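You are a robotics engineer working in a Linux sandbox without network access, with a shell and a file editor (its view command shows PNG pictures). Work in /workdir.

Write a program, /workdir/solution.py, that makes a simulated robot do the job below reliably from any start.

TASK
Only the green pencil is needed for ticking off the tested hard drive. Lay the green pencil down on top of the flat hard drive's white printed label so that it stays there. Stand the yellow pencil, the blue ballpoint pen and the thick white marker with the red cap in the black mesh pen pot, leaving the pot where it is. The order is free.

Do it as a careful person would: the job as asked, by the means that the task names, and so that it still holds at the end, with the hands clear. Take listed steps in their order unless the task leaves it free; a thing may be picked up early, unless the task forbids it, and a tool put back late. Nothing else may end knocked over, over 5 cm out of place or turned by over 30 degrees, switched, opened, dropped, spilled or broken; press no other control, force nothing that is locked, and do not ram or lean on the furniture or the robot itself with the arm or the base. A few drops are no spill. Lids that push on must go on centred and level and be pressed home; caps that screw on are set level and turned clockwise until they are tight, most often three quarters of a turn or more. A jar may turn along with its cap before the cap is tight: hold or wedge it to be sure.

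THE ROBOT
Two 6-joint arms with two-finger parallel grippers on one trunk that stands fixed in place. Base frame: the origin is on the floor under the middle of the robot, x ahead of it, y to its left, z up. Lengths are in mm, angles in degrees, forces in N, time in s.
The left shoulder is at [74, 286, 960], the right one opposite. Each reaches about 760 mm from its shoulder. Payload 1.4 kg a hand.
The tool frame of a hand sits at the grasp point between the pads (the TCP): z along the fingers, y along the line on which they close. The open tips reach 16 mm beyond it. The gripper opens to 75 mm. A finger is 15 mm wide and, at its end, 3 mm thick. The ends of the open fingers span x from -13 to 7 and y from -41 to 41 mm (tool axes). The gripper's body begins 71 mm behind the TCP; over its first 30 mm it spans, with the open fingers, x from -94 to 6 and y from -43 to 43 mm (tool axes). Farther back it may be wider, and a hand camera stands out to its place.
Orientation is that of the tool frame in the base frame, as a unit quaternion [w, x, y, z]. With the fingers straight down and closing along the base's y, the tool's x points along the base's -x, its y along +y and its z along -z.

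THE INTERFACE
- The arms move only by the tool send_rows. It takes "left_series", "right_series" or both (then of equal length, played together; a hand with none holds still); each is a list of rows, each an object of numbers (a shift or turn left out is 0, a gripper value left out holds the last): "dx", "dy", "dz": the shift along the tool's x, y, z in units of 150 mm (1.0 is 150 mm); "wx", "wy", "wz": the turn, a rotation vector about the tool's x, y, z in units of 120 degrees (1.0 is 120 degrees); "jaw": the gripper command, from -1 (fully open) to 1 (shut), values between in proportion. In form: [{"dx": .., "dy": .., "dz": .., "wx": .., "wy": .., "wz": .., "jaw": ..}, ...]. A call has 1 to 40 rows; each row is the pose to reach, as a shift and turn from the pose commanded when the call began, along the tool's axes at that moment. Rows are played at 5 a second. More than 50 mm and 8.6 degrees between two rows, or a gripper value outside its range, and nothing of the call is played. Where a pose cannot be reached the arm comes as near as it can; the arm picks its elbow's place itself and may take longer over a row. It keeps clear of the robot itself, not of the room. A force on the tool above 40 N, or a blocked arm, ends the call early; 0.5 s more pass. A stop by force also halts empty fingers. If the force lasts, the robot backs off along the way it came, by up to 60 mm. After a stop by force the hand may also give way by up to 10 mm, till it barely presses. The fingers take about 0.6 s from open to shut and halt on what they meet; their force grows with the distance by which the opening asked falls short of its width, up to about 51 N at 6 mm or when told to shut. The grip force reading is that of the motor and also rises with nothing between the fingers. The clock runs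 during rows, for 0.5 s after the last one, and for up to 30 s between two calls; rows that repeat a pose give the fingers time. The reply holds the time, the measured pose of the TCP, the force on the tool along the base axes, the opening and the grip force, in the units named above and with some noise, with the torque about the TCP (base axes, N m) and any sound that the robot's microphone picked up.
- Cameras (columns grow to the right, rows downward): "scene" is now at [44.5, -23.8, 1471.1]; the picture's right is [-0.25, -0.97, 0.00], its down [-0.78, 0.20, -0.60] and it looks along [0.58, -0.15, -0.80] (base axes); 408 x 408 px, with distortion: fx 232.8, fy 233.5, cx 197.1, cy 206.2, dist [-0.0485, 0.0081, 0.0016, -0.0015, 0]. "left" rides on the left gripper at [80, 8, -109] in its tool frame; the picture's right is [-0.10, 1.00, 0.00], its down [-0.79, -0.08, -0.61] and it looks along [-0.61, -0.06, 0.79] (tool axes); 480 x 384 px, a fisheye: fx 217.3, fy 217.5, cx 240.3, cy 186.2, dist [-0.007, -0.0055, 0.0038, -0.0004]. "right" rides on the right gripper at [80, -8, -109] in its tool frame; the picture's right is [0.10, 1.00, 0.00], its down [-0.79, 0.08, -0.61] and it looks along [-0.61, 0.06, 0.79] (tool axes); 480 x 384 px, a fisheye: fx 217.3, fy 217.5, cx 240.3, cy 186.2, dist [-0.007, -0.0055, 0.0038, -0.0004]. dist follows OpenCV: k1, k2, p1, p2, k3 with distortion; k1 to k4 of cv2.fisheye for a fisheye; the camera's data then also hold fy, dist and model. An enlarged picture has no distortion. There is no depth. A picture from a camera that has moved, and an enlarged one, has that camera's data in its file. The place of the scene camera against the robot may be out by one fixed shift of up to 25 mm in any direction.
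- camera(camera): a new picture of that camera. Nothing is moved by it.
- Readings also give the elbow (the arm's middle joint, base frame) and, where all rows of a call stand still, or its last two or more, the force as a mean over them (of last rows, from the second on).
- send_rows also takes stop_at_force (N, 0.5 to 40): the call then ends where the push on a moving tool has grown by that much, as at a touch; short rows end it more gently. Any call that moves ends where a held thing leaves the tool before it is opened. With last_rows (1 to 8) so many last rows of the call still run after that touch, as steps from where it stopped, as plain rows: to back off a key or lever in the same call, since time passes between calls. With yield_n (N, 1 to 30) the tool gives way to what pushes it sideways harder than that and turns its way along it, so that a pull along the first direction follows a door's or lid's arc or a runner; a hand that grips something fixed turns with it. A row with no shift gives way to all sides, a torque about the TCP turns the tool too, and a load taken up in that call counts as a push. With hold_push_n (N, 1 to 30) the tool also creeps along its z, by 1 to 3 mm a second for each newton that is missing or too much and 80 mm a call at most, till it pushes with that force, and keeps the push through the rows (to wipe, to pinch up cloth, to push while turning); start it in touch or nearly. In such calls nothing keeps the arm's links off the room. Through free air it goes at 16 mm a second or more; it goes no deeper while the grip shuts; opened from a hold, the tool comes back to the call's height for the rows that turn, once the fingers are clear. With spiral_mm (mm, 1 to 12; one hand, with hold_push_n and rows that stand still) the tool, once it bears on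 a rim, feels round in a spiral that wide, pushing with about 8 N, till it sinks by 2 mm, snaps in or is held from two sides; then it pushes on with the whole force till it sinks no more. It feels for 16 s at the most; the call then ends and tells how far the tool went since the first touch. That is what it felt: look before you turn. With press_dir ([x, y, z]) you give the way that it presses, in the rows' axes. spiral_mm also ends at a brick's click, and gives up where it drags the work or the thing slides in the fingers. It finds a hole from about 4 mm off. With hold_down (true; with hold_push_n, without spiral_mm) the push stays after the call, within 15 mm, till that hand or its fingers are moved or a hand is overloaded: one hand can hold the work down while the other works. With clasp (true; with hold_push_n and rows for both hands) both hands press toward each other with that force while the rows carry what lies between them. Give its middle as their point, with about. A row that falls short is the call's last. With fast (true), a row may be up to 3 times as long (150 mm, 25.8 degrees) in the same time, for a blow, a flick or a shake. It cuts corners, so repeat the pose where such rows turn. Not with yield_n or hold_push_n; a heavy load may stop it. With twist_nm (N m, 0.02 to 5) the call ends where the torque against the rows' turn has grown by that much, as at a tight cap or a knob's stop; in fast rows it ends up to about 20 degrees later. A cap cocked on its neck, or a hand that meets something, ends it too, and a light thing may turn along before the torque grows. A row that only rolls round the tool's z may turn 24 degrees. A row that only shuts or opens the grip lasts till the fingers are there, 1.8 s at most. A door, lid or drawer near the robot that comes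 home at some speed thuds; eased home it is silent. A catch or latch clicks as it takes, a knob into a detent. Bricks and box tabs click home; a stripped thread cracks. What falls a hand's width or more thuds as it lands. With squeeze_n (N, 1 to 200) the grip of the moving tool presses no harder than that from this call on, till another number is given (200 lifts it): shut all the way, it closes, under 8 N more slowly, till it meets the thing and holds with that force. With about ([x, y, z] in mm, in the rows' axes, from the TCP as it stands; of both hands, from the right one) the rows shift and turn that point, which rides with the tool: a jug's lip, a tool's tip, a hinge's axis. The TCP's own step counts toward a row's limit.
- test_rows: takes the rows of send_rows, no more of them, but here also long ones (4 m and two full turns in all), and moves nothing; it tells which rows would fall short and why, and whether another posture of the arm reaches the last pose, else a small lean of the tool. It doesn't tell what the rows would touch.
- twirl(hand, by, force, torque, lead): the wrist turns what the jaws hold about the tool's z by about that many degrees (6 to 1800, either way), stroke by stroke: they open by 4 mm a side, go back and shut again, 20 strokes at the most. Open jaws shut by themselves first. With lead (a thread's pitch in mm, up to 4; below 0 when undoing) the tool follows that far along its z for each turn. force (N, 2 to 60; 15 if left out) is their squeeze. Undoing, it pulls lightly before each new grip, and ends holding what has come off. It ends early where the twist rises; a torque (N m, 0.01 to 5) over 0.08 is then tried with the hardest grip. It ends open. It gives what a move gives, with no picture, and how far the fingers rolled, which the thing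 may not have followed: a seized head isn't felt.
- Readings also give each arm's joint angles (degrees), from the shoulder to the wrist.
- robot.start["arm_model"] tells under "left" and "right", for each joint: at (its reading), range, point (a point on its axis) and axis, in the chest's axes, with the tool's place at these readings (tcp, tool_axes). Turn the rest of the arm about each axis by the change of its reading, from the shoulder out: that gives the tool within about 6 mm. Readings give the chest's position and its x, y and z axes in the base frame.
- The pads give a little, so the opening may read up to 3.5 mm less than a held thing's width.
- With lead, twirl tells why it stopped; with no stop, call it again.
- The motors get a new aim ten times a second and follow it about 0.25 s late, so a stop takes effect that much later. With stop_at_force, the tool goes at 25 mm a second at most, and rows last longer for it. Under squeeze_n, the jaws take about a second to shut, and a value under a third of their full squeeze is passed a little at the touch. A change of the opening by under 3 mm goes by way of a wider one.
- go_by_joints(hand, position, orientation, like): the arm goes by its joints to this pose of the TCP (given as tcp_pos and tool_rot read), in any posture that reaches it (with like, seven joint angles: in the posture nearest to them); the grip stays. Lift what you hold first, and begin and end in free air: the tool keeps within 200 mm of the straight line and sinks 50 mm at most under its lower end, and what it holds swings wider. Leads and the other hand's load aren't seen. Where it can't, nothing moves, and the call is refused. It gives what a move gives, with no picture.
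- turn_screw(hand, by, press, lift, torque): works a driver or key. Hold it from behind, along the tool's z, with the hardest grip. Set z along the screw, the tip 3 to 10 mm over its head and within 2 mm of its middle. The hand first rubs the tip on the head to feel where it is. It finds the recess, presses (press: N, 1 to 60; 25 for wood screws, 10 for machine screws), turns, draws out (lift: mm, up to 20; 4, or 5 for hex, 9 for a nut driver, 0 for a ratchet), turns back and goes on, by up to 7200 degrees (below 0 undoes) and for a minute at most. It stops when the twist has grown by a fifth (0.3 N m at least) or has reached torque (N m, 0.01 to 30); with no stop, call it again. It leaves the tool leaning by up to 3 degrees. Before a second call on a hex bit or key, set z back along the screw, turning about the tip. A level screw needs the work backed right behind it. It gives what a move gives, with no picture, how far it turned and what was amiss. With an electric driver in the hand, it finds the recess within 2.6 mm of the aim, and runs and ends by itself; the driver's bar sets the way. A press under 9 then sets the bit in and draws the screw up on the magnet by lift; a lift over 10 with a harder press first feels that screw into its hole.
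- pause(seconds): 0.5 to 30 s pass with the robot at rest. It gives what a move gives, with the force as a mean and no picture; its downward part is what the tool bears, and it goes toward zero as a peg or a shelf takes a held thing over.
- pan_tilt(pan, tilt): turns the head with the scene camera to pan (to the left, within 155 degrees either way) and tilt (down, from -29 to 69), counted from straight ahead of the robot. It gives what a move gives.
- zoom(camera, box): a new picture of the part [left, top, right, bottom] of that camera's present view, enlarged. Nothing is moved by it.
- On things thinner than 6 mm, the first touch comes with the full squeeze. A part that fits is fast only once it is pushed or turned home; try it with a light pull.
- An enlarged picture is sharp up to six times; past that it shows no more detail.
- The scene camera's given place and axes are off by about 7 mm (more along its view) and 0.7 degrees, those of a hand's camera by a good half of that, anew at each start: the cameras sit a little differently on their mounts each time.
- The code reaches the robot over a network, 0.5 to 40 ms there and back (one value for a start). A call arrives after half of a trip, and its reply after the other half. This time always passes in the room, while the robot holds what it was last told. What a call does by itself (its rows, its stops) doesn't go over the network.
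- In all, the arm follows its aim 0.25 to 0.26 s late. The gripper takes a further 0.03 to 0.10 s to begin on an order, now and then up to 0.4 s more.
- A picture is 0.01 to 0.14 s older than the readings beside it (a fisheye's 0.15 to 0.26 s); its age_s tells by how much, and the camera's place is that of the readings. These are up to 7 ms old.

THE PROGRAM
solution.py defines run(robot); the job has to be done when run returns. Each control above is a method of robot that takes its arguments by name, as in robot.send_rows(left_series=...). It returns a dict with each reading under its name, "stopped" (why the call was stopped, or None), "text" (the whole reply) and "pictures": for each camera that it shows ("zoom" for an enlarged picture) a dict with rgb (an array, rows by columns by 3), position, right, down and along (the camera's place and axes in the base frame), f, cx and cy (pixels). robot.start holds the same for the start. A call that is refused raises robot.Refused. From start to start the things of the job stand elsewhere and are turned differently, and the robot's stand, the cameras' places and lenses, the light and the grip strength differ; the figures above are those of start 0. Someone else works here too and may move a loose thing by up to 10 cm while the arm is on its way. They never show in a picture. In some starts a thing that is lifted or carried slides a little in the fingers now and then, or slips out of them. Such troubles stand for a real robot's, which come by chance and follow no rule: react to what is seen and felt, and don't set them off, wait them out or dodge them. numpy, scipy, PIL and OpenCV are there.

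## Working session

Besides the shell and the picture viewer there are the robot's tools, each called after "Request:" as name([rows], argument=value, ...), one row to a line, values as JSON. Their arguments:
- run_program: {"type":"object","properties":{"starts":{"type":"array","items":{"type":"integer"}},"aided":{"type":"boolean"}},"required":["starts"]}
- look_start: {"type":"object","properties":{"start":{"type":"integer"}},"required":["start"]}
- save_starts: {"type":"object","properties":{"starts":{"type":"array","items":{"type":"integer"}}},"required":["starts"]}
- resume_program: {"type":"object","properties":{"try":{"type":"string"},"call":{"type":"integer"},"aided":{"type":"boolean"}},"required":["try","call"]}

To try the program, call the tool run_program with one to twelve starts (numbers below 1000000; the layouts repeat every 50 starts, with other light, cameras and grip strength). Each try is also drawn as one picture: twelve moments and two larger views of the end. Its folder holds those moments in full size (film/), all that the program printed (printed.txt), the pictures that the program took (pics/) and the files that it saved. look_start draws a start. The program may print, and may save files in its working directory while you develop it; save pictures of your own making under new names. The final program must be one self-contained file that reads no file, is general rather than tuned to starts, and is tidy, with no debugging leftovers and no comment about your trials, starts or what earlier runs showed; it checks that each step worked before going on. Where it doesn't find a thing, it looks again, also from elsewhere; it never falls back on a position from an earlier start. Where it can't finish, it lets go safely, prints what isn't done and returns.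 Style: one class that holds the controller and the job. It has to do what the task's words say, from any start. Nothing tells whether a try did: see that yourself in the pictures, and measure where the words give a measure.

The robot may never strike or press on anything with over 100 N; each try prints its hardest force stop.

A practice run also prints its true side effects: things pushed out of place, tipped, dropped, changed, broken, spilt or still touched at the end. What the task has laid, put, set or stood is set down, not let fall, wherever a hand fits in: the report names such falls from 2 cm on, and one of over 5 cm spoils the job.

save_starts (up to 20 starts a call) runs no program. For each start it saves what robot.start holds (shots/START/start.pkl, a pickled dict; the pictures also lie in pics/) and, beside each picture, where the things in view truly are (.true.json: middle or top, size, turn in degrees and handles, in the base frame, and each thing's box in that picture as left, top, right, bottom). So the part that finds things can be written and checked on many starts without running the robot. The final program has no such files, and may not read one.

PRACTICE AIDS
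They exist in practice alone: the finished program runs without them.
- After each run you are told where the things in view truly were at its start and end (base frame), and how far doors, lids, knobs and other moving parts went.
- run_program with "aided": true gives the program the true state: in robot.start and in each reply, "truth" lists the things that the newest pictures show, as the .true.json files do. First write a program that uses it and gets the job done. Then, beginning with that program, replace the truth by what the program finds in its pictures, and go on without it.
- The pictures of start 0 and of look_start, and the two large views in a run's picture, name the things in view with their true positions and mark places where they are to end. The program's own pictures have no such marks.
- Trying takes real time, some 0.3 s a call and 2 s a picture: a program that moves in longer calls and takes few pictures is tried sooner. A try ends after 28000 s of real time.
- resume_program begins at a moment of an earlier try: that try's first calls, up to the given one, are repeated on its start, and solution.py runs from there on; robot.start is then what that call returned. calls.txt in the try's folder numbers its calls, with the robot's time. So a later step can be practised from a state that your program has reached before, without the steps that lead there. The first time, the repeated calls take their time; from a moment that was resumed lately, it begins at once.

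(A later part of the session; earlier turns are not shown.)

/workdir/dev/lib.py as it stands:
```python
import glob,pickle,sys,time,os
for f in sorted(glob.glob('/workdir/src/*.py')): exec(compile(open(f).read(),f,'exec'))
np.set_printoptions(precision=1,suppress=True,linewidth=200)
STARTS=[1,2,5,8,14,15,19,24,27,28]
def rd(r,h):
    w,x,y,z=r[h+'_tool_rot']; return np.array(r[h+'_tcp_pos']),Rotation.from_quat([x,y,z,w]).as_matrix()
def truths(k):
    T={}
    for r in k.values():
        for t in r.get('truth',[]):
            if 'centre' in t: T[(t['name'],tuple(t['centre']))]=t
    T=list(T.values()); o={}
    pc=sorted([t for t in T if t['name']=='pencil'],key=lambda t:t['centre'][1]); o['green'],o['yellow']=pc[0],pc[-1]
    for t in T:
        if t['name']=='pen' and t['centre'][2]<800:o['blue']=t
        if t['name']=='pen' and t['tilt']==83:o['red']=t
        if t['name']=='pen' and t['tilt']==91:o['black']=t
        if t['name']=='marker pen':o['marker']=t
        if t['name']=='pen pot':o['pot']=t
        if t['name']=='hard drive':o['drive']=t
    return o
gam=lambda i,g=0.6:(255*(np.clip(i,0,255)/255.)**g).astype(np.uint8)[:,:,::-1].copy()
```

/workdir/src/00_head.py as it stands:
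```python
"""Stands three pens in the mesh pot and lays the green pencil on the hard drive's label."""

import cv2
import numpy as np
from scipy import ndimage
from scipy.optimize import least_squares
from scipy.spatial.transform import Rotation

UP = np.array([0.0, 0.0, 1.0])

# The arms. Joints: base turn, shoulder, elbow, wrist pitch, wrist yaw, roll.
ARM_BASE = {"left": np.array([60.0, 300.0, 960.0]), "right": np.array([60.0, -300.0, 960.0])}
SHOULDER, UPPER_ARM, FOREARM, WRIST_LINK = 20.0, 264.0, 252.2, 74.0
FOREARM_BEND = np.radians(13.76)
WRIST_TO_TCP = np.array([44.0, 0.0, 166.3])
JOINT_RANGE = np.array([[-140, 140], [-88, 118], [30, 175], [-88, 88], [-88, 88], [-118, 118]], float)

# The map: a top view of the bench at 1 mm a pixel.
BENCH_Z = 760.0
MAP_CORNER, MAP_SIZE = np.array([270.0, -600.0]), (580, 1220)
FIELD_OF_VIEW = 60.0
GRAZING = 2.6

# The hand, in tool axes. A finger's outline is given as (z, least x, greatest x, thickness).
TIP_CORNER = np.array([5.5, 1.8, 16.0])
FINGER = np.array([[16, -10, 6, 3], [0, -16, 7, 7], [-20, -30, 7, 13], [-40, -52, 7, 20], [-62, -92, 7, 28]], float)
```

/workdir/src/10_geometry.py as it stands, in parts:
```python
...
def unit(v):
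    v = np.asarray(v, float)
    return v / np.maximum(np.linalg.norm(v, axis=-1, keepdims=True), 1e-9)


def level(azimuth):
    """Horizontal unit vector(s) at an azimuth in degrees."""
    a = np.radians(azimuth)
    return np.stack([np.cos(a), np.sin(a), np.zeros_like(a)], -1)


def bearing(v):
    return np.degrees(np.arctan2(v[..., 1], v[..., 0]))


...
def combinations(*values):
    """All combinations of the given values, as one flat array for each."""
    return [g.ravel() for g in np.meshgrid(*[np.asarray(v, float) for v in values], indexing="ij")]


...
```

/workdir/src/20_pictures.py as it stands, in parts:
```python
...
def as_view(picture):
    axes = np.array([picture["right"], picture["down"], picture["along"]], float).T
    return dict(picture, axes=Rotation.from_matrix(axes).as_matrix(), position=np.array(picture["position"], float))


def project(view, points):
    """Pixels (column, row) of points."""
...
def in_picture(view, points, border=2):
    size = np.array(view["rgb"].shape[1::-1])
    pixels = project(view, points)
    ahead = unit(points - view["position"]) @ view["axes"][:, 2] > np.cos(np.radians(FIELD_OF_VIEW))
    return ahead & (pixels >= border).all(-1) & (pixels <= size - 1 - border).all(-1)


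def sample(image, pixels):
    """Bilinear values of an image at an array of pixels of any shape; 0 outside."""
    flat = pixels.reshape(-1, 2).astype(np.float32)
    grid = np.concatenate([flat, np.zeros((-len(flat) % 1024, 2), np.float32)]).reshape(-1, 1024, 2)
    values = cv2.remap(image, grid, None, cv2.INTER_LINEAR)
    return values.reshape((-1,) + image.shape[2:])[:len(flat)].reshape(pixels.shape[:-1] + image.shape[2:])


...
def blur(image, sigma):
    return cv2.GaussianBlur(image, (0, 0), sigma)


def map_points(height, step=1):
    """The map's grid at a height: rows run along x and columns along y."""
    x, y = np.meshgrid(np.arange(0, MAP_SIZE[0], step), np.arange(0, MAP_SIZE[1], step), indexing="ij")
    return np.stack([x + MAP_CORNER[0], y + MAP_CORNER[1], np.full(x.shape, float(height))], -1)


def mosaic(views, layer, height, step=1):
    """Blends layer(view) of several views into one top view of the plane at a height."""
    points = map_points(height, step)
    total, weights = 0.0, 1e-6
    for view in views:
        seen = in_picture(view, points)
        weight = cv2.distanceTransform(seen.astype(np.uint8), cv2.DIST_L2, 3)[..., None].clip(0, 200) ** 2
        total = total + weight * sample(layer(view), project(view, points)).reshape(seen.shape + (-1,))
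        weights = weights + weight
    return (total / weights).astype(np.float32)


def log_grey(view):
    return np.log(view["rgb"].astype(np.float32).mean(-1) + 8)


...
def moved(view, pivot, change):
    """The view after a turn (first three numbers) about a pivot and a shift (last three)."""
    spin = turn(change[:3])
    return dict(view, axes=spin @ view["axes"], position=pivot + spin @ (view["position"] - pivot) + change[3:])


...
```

View /workdir/view/a.png

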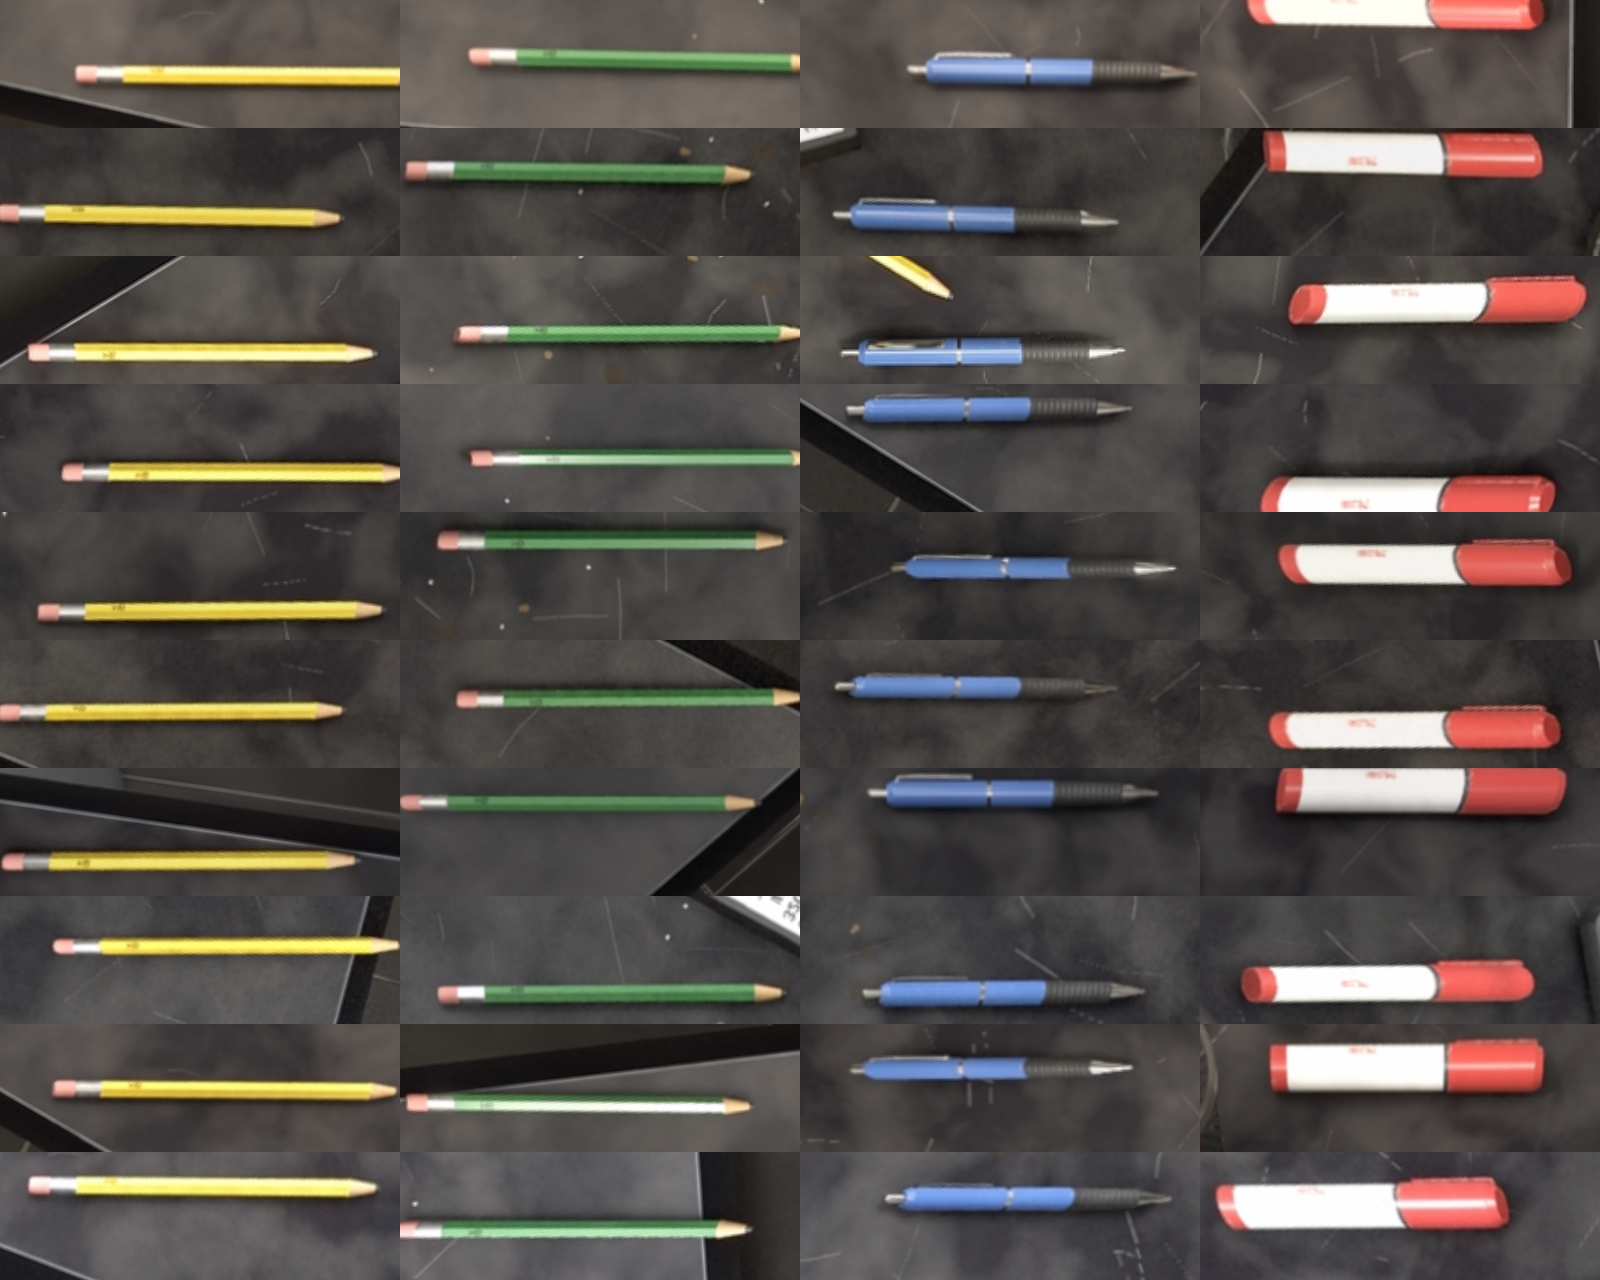

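```bash
cd /workdir; cat >> src/00_head.py <<'E'

# The pens: length, radius, and their coloured parts as (from, to, radius, colour, weight) along the axis,
# the main part first.
PENS = {
    "marker": dict(name="white marker", length=135, radius=9.0, parts=[
        (88, 135, 9.5, "red", 0.45), (8, 86, 9.0, "white", 0.4), (0, 8, 9.0, "red", 0.15)]),
    "ballpoint": dict(name="blue ballpoint pen", length=142, radius=5.0, parts=[
        (9, 92, 5.0, "blue", 0.9), (125, 139, 2.5, "light", 0.06), (1, 8, 2.2, "light", 0.04)]),
    "yellow": dict(name="yellow pencil", length=172, radius=3.8, parts=[
        (23, 158, 3.8, "yellow", 0.7), (0, 10.5, 3.8, "red", 0.18), (158, 168, 2.5, "wood", 0.12)]),
    "green": dict(name="green pencil", length=172, radius=3.8, parts=[
        (23, 158, 3.8, "green", 0.7), (0, 10.5, 3.8, "red", 0.18), (158, 168, 2.5, "wood", 0.12)]),
    "red": dict(name="red ballpoint pen", length=142, radius=5.0, parts=[(9, 92, 5.0, "red", 1.0)]),
}
E
python3 - <<'E'
p='src/20_pictures.py'; s=open(p).read()
a=s.index('def mosaic'); b=s.index('def log_grey')
s=s[:a]+'''def top_view(tiles):
    """Blends views from one place into one that looks straight down from there, at 1 mm a pixel on the bench."""
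    points = map_points(BENCH_Z)
    total, weights = 0.0, 1e-6
    for tile in tiles:
        weight = cv2.distanceTransform(in_picture(tile, points).astype(np.uint8), cv2.DIST_L2, 3).clip(0, 200) ** 2
        total = total + weight[..., None] * sample(tile["rgb"].astype(np.float32), project(tile, points))
        weights = weights + weight[..., None]
    eye = tiles[0]["position"]
    return dict(rgb=(total / weights).astype(np.float32), position=eye, f=eye[2] - BENCH_Z,
                axes=np.array([[0.0, 1, 0], [1, 0, 0], [0, 0, -1]]),
                cx=eye[1] - MAP_CORNER[1], cy=eye[0] - MAP_CORNER[0])


'''+s[b:]
s=s.replace('''    return dict(picture, axes=Rotation.from_matrix(axes).as_matrix(), position=np.array(picture["position"], float))
''','''    return dict(picture, axes=Rotation.from_matrix(axes).as_matrix(), position=np.array(picture["position"], float),
                cx=picture["cx"] - 0.5, cy=picture["cy"] - 0.5)
''')
s=s.replace('''    ahead = unit(points - view["position"]) @ view["axes"][:, 2] > np.cos(np.radians(FIELD_OF_VIEW))
''','''    ahead = unit(points - view["position"]) @ view["axes"][:, 2] > np.cos(np.radians(FIELD_OF_VIEW))
''')
open(p,'w').write(s)
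E
cat > src/30_things.py <<'E'


# ---------------------------------------------------------------- finding things
# A pen's pose is (centre, direction); the direction points to its tip or cap.


def colours(view):
    """How much each pixel shows of each colour that the things have, from 0 to 1."""
    if "colours" not in view:
        rgb = blur(view["rgb"].astype(np.float32), 0.6)
        lit = rgb[rgb.max(-1) > 6]
        cast = np.median(lit / lit.mean(-1, keepdims=True), axis=0)
        dark = np.percentile(lit.mean(-1), 35)
        r, g, b = np.moveaxis(rgb / cast, -1, 0)
        low, high = np.minimum(np.minimum(r, g), b), np.maximum(np.maximum(r, g), b)

        def share(excess, start, full):
            return np.clip((excess / (high + 15) - start) / (full - start), 0, 1)

        yellow, green = share(np.minimum(r, g) - b, 0.2, 0.42), share(g - np.maximum(r, b), 0.05, 0.25)
        light = np.clip((high - 1.3 * dark) / (2 * dark + 15), 0, 1)
        white = np.clip((low - 2 * dark) / (dark + 25), 0, 1) * (1 - share(high - low, 0.18, 0.32))
        maps = dict(red=share(r - np.maximum(g, b), 0.1, 0.32), blue=share(b - np.maximum(r, g), 0.1, 0.3),
                    yellow=np.maximum(yellow, 0.4 * white) - green, green=np.maximum(green, 0.6 * white) - yellow,
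                    wood=share(np.minimum(r - b, 4 * (r - g)), 0.1, 0.28) * light, white=white, light=light,
                    vivid=share(high - low, 0.2, 0.4))
        view["colours"] = {name: image.astype(np.float32) for name, image in maps.items()}
    return view["colours"]


def part_scores(view, kind, centres, directions, spacing=2.0, stretch=1.0):
    """For each pose of a pen and each of its parts, how well the part stands out there (1 at best)."""
    pen = PENS[kind]
    across = unit(np.cross(directions, centres - view["position"]))[..., None, :]
    scores = []
    for start, end, radius, colour, _ in pen["parts"]:
        count = max(2, round((end - start) / spacing))
        along = start + (np.arange(count) + 0.5) * (end - start) / count
        beyond = np.arange(spacing / 2, 6, spacing)
        stations = np.concatenate([along, start - beyond, end + beyond]) - pen["length"] / 2
        axis = centres[..., None, :] + (stations * np.asarray(stretch)[..., None])[..., None] * directions[..., None, :]
        image = colours(view)[colour]
        inner = sum(sample(image, project(view, axis + k * radius * across)) for k in (-0.6, 0, 0.6)) / 3
        outer = sum(sample(image, project(view, axis[..., :count, :] + k * (radius + 2.5) * across)) for k in (-1, 1))
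        spill = inner[..., count:].clip(0).sum(-1) * spacing / (end - start)
        scores.append((inner[..., :count] - outer.clip(0) / 2).mean(-1) - 0.6 * spill)
    return np.stack(scores, -1)


def pen_score(view, kind, centres, directions, **options):
    return part_scores(view, kind, centres, directions, **options) @ [part[4] for part in PENS[kind]["parts"]]


def climb(score, start, steps, rounds=7):
    """Pattern search for the greatest score(rows of parameters), with shrinking steps."""
    best, steps = np.array(start, float), np.array(steps, float)
    pattern = np.stack(combinations(*[(0, -1, 1)] * len(best)), -1)
    for _ in range(rounds):
        for _ in range(6):
            values = score(best + pattern * steps)
            best = best + pattern[values.argmax()] * steps
            if values.argmax() == 0:
                break
        steps = steps * 0.6
    return best, values.max()


def find_lying_pen(view, kind, floor=BENCH_Z, near=None, within=0.0):
    """The pen lying on a level surface: dict of centre, direction, stretch (seen by true length), score; or None."""
    pen = PENS[kind]
    height = floor + pen["radius"]
    start, end, _, colour, _ = pen["parts"][0]
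    seeds = map_points(height, 2).reshape(-1, 3)
    if near is not None:
        seeds = seeds[np.linalg.norm((seeds - near)[:, :2], axis=1) < within + pen["length"] / 2]
    across = [sample(colours(view)[colour], project(view, seeds + shift * (pen["radius"] + 3) * level(angle)))
              for angle in (0, 45, 90, 135) for shift in (-1, 1)]
    ridge = sample(colours(view)[colour], project(view, seeds)) - np.min(np.add(across[::2], across[1::2]), 0) / 2
    ridge *= in_picture(view, seeds)
    seeds = seeds[np.argsort(-ridge)[:min(2500, (ridge > 0.25).sum())]]
    if len(seeds) == 0:
        return None
    angles = np.arange(0, 360, 4.0)
    offset = level(angles) * (pen["length"] - start - end) / 2
    centres = seeds[:, None] + offset
    scores = pen_score(view, kind, centres, np.broadcast_to(level(angles), centres.shape), spacing=9.0)
    found = None
    for _ in range(4):
        i, j = np.unravel_index(scores.argmax(), scores.shape)
        origin, heading = centres[i, j], angles[j]
        scores[np.linalg.norm(centres - origin, axis=-1) < 25] = -1

        def place(x):
            return origin + x[..., :1] * level(heading) + x[..., 1:2] * level(heading + 90), level(heading + x[..., 2])

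        x, _ = climb(lambda x: pen_score(view, kind, *place(x), stretch=1 + x[..., 3].clip(-0.06, 0.06)),
                     np.zeros(4), [2, 1, 1.2, 0.02])
        centre, direction = place(x)
        parts = part_scores(view, kind, centre, direction, stretch=1 + x[3].clip(-0.06, 0.06))
        score = parts @ [part[4] for part in pen["parts"]] * np.clip(parts[1:].max() / 0.2, 0, 1)
        if score > 0.35 and (found is None or score > found["score"]):
            found = dict(centre=centre, direction=direction, stretch=1 + x[3], score=score, parts=parts)
    return found
E
cat > dev/t_pens.py <<'E'
exec(open('dev/lib.py').read())
out={}
for s in STARTS:
    k=pickle.load(open(f'runs/007_start{s}/keep.pkl','rb')); T=truths(k)
    tv=top_view([as_view(k[n]['pictures']['zoom']) for n in k if n.startswith('tile')])
    t0=time.time(); o=[];F={}
    for kind,n in(('marker','marker'),('ballpoint','blue'),('yellow','yellow'),('green','green')):
        f=F[n]=find_lying_pen(tv,kind)
        o.append('None' if f is None else f"{(f['centre']-T[n]['centre'])[:2]} {(bearing(f['direction'])-T[n]['yaw']+180)%360-180:.1f} s{f['stretch']:.3f} {f['score']:.2f} {(f['parts']*10).round().astype(int)}")
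    # true camera from the pens' ends
    def res(x):
        v=moved(tv,tv['position'],x); r=[]
        for n,f in F.items():
            for e in(-60,0,60):
                px=project(tv,f['centre']+e*f['stretch']*f['direction']); 
                r.append((project(v,np.array(T[n]['centre'])+e*level(T[n]['yaw']))-px)*(1 if e==0 else 0.5))
        return np.r_[np.ravel(r),x[:3]/2]
    r=least_squares(res,np.zeros(6))
    print(s,' | '.join(o),round(time.time()-t0,1)); print('     true',r.x.round(2).tolist(),np.abs(r.fun).max().round(2))
    tv.pop('colours'); out[s]=dict(T=T,tv=tv,x=r.x,F=F)
pickle.dump(out,open('dev/survey.pkl','wb'))
E
python3 dev/t_pens.py
```

```text
1 [ 0.7 28. ] 0.7 s1.060 0.73 [ 5 10  9] | [-0.6 26.8] 0.7 s1.004 0.86 [9 3 1] | [-2.7 28. ] 0.3 s1.030 0.65 [8 4 3] | [ 2.2 24. ] 0.7 s1.031 0.83 [10  4  6] 4.0
     true [0.6, 1.02, 0.03, 16.3, -34.97, 1.56] 2.21
2 [-14.6 -19.6] 0.6 s1.006 0.95 [10 10  8] | [-12.7 -16.4] 0.9 s0.989 0.90 [10  6  2] | [-13.3 -15.6] 0.4 s1.011 0.88 [10  6  7] | [ -5.7 -13.8] 0.2 s1.017 0.93 [10  8  9] 3.7
     true [0.93, 0.17, -0.36, 9.11, 6.89, 8.53] 1.53
5 [4.8 1.1] -0.7 s1.001 0.85 [ 8 10  5] | [7.3 1.1] -0.4 s0.991 0.72 [8 5 0] | [ 4.3 -1.3] 0.3 s1.013 0.56 [7 2 2] | [7.  2.5] -0.3 s1.020 0.83 [10  5  6] 3.6
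     true [-0.61, 1.25, -0.72, 7.85, 13.61, 14.15] 1.41
8 [ 16.2 -13.8] 0.2 s1.021 0.93 [ 9 10  9] | [ 11.8 -16.3] -0.4 s0.999 0.90 [10  5  1] | [ 13.1 -17.1] 0.8 s1.022 0.88 [10  7  7] | [ 12.5 -20.2] 0.1 s1.036 0.85 [9 7 9] 4.2
     true [0.22, 2.25, 0.18, 18.69, 13.0, 11.18] 1.25
14 [-3.7 13.4] -0.2 s1.057 0.83 [ 7 10  8] | [-4.8 10.9] 0.0 s0.994 0.89 [10  6 -2] | [-8.3 14.5] -1.1 s1.026 0.90 [10  8  6] | [-10.7  12.8] -0.4 s1.019 0.91 [10  8  8] 4.2
     true [-0.03, 2.11, 0.63, 35.33, -17.44, 15.82] 1.6
15 [ -9.  -21.1] -0.8 s0.992 0.88 [ 8 10  8] | [-14.2 -16.4] 0.5 s1.002 0.88 [10  1  2] | [-13.3 -17.4] -0.6 s1.010 0.89 [10  7  7] | [-13.5 -16.7] 0.3 s1.010 0.92 [10  7  9] 4.2
     true [0.05, -0.18, 0.58, 6.83, 12.64, 4.83] 1.66
19 [ 2.2 24.8] -1.0 s1.046 0.85 [ 8 10  7] | [ 0.2 16.4] -0.9 s1.002 0.86 [9 2 1] | [ 2.6 22.1] 179.3 s1.042 0.78 [ 9  2 10] | [ 1.3 14.6] -0.1 s1.009 0.91 [10  7  8] 4.7
     true [2.12, -0.43, 1.27, -0.86, -55.81, -13.49] 61.51
24 [-6.9 13. ] -1.0 s1.007 0.87 [ 9 10  5] | [-13.7  14.2] -0.9 s0.995 0.89 [10  3  0] | [-12.2  14.6] -0.1 s1.033 0.87 [10  6  7] | [-13.3  16.3] -0.9 s1.006 0.93 [10  8  9] 4.7
     true [-0.75, -0.3, 0.4, 5.7, -7.56, 0.42] 1.92
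27 [11.2  7.5] 0.2 s1.022 0.96 [ 9 10  9] | [17.4  8.3] -0.6 s0.981 0.89 [9 6 1] | [14.1 11. ] -0.1 s1.023 0.86 [10  6  6] | [13.9  9. ] 1.1 s1.024 0.72 [7 6 9] 4.4
     true [1.88, 0.33, 0.72, -4.22, -38.35, -8.09] 1.33
28 [18.4 -3.8] -3.4 s1.060 0.72 [ 5 10  8] | [18.9 -4.7] -0.0 s1.032 0.65 [9 1 2] | [15.3 -4.3] 0.0 s1.024 0.73 [9 4 5] | [17.6 -6.2] 0.2 s1.026 0.82 [10  4  5] 3.8
     true [0.3, 1.04, 0.14, -2.18, -0.67, 6.7] 2.83
```

```bash
cd /workdir && ls -la . src dev && cat src/00_head.py src/10_geometry.py
```

```text
.:
total 48
drwxr-xr-x  9 agent agent 4096 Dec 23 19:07 .
drwxr-xr-x 22 root  root  4096 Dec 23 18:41 ..
drwxr-xr-x  2 agent agent 4096 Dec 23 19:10 dev
drwxr-xr-x  2 agent agent 4096 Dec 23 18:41 pics
drwxr-xr-x 18 agent agent 4096 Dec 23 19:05 runs
drwxr-xr-x 32 agent agent 4096 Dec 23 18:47 shots
-rw-r--r--  1 agent agent 5584 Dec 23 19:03 solution.py
drwxr-xr-x  2 agent agent 4096 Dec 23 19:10 src
drwxr-xr-x  3 agent agent 4096 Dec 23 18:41 start0
drwxr-xr-x  2 agent agent 4096 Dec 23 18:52 view

dev:
total 83024
drwxr-xr-x 2 agent agent     4096 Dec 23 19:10 .
drwxr-xr-x 9 agent agent     4096 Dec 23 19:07 ..
-rw-r--r-- 1 agent agent     3876 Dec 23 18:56 base.py
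-rw-r--r-- 1 agent agent      820 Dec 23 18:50 camerr.py
-rw-r--r-- 1 agent agent     1660 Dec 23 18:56 exp1.py
-rw-r--r-- 1 agent agent     1708 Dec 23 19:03 exp2.py
-rw-r--r-- 1 agent agent      792 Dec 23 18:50 geo.py
-rw-r--r-- 1 agent agent      817 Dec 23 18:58 grip.py
-rw-r--r-- 1 agent agent      805 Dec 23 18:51 kin.py
-rw-r--r-- 1 agent agent      726 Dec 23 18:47 layouts.py
-rw-r--r-- 1 agent agent     1065 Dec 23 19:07 lib.py
-rw-r--r-- 1 agent agent      346 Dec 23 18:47 mont.py
-rw-r--r-- 1 agent agent     1070 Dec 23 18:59 ortho_t.py
-rw-r--r-- 1 agent agent     4118 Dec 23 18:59 reg_t.py
-rw-r--r-- 1 agent agent 84935712 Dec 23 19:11 survey.pkl
-rw-r--r-- 1 agent agent     1242 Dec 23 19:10 t_pens.py
-rw-r--r-- 1 agent agent     1492 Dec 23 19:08 t_strips.py
-rw-r--r-- 1 agent agent      625 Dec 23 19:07 t_tips.py
-rw-r--r-- 1 agent agent      771 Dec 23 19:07 t_tips2.py

src:
total 36
drwxr-xr-x 2 agent agent 4096 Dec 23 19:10 .
drwxr-xr-x 9 agent agent 4096 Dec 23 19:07 ..
-rw-r--r-- 1 agent agent 2038 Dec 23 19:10 00_head.py
-rw-r--r-- 1 agent agent 3511 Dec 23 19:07 10_geometry.py
-rw-r--r-- 1 agent agent 9071 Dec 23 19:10 20_pictures.py
-rw-r--r-- 1 agent agent 5572 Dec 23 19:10 30_things.py
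"""Stands three pens in the mesh pot and lays the green pencil on the hard drive's label."""

import cv2
import numpy as np
from scipy import ndimage
from scipy.optimize import least_squares
from scipy.spatial.transform import Rotation

UP = np.array([0.0, 0.0, 1.0])

# The arms. Joints: base turn, shoulder, elbow, wrist pitch, wrist yaw, roll.
ARM_BASE = {"left": np.array([60.0, 300.0, 960.0]), "right": np.array([60.0, -300.0, 960.0])}
SHOULDER, UPPER_ARM, FOREARM, WRIST_LINK = 20.0, 264.0, 252.2, 74.0
FOREARM_BEND = np.radians(13.76)
WRIST_TO_TCP = np.array([44.0, 0.0, 166.3])
JOINT_RANGE = np.array([[-140, 140], [-88, 118], [30, 175], [-88, 88], [-88, 88], [-118, 118]], float)

# The map: a top view of the bench at 1 mm a pixel.
BENCH_Z = 760.0
MAP_CORNER, MAP_SIZE = np.array([270.0, -600.0]), (580, 1220)
FIELD_OF_VIEW = 60.0
GRAZING = 2.6

# The hand, in tool axes. A finger's outline is given as (z, least x, greatest x, thickness).
TIP_CORNER = np.array([5.5, 1.8, 16.0])
FINGER = np.array([[16, -10, 6, 3], [0, -16, 7, 7], [-20, -30, 7, 13], [-40, -52, 7, 20], [-62, -92, 7, 28]], float)

# The pens: length, radius, and their coloured parts as (from, to, radius, colour, weight) along the axis,
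# the main part first.
PENS = {
    "marker": dict(name="white marker", length=135, radius=9.0, parts=[
        (88, 135, 9.5, "red", 0.45), (8, 86, 9.0, "white", 0.4), (0, 8, 9.0, "red", 0.15)]),
    "ballpoint": dict(name="blue ballpoint pen", length=142, radius=5.0, parts=[
        (9, 92, 5.0, "blue", 0.9), (125, 139, 2.5, "light", 0.06), (1, 8, 2.2, "light", 0.04)]),
    "yellow": dict(name="yellow pencil", length=172, radius=3.8, parts=[
        (23, 158, 3.8, "yellow", 0.7), (0, 10.5, 3.8, "red", 0.18), (158, 168, 2.5, "wood", 0.12)]),
    "green": dict(name="green pencil", length=172, radius=3.8, parts=[
        (23, 158, 3.8, "green", 0.7), (0, 10.5, 3.8, "red", 0.18), (158, 168, 2.5, "wood", 0.12)]),
    "red": dict(name="red ballpoint pen", length=142, radius=5.0, parts=[(9, 92, 5.0, "red", 1.0)]),
}

# ---------------------------------------------------------------- geometry


def unit(v):
    v = np.asarray(v, float)
    return v / np.maximum(np.linalg.norm(v, axis=-1, keepdims=True), 1e-9)


def level(azimuth):
    """Horizontal unit vector(s) at an azimuth in degrees."""
    a = np.radians(azimuth)
    return np.stack([np.cos(a), np.sin(a), np.zeros_like(a)], -1)


def bearing(v):
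    return np.degrees(np.arctan2(v[..., 1], v[..., 0]))


def turn(rotvec):
    """Rotation matrix (or matrices) of a rotation vector in degrees."""
    return Rotation.from_rotvec(np.asarray(rotvec, float), degrees=True).as_matrix()


def rotvec(matrix):
    return Rotation.from_matrix(matrix).as_rotvec(degrees=True)


def apply(matrix, v):
    return np.einsum("...ij,...j->...i", matrix, v)


def tool_axes(azimuth, tilt):
    """Tool whose fingers lean from straight down toward an azimuth, with the camera on the other side."""
    t = np.radians(tilt)[..., None]
    z = np.sin(t) * level(azimuth) - np.cos(t) * UP
    x = -np.cos(t) * level(azimuth) - np.sin(t) * UP
    return np.stack([x, np.cross(z, x), z], -1)


def combinations(*values):
    """All combinations of the given values, as one flat array for each."""
    return [g.ravel() for g in np.meshgrid(*[np.asarray(v, float) for v in values], indexing="ij")]


def forward(hand, q):
    """TCP, tool axes and (elbow, wrist pitch joint, wrist centre, wrist yaw axis) for joint angles q."""
    a = np.radians(q)[..., None]
    out = level(q[..., 0])

    def pitched(angle):
        return np.cos(angle) * out - np.sin(angle) * UP

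    fore = a[..., 1, :] + a[..., 2, :] - np.pi / 2
    pitch = fore + a[..., 3, :]
    elbow = ARM_BASE[hand] + SHOULDER * out + UPPER_ARM * pitched(a[..., 1, :] - np.pi / 2)
    knuckle = elbow + FOREARM * pitched(fore - FOREARM_BEND)
    wrist = knuckle + WRIST_LINK * pitched(pitch)
    z = np.cos(a[..., 4, :]) * pitched(pitch) + np.sin(a[..., 4, :]) * np.cross(UP, out)
    yaw_axis = pitched(pitch + np.pi / 2)
    x = np.cos(a[..., 5, :]) * yaw_axis + np.sin(a[..., 5, :]) * np.cross(z, yaw_axis)
    axes = np.stack([x, np.cross(z, x), z], -1)
    return wrist + apply(axes, WRIST_TO_TCP), axes, (elbow, knuckle, wrist, yaw_axis)


def inverse(hand, tcp, axes):
    """Joint angles for a pose, and the degrees left to the nearest joint limit (below 0: out of reach)."""
    x, z = axes[..., 0], axes[..., 2]
    wrist = tcp - apply(axes, WRIST_TO_TCP) - ARM_BASE[hand]
    out = level(bearing(wrist))
    pitch = np.arctan2(-z[..., 2], (z * out).sum(-1))
    pitch = pitch + 2 * np.pi * (pitch < -np.pi / 2)
    ahead = (wrist * out).sum(-1) - SHOULDER - WRIST_LINK * np.cos(pitch)
    above = wrist[..., 2] + WRIST_LINK * np.sin(pitch)
    span = np.hypot(ahead, above)

    def corner(a, b, opposite):
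        return np.arccos(np.clip((a * a + b * b - opposite * opposite) / (2 * a * b), -1, 1))

    shoulder = np.arctan2(ahead, above) - corner(UPPER_ARM, span, FOREARM)
    elbow = np.pi - corner(UPPER_ARM, FOREARM, span) + FOREARM_BEND
    yaw_axis = -np.sin(pitch)[..., None] * out - np.cos(pitch)[..., None] * UP
    yaw = np.arcsin(np.clip((z * np.cross(UP, out)).sum(-1), -1, 1))
    roll = np.arctan2((x * np.cross(z, yaw_axis)).sum(-1), (x * yaw_axis).sum(-1))
    q = np.degrees(np.stack([np.radians(bearing(wrist)), shoulder, elbow,
                             pitch - shoulder - elbow + np.pi / 2, yaw, roll], -1))
    return q, np.minimum(q - JOINT_RANGE[:, 0], JOINT_RANGE[:, 1] - q).min(-1)
```

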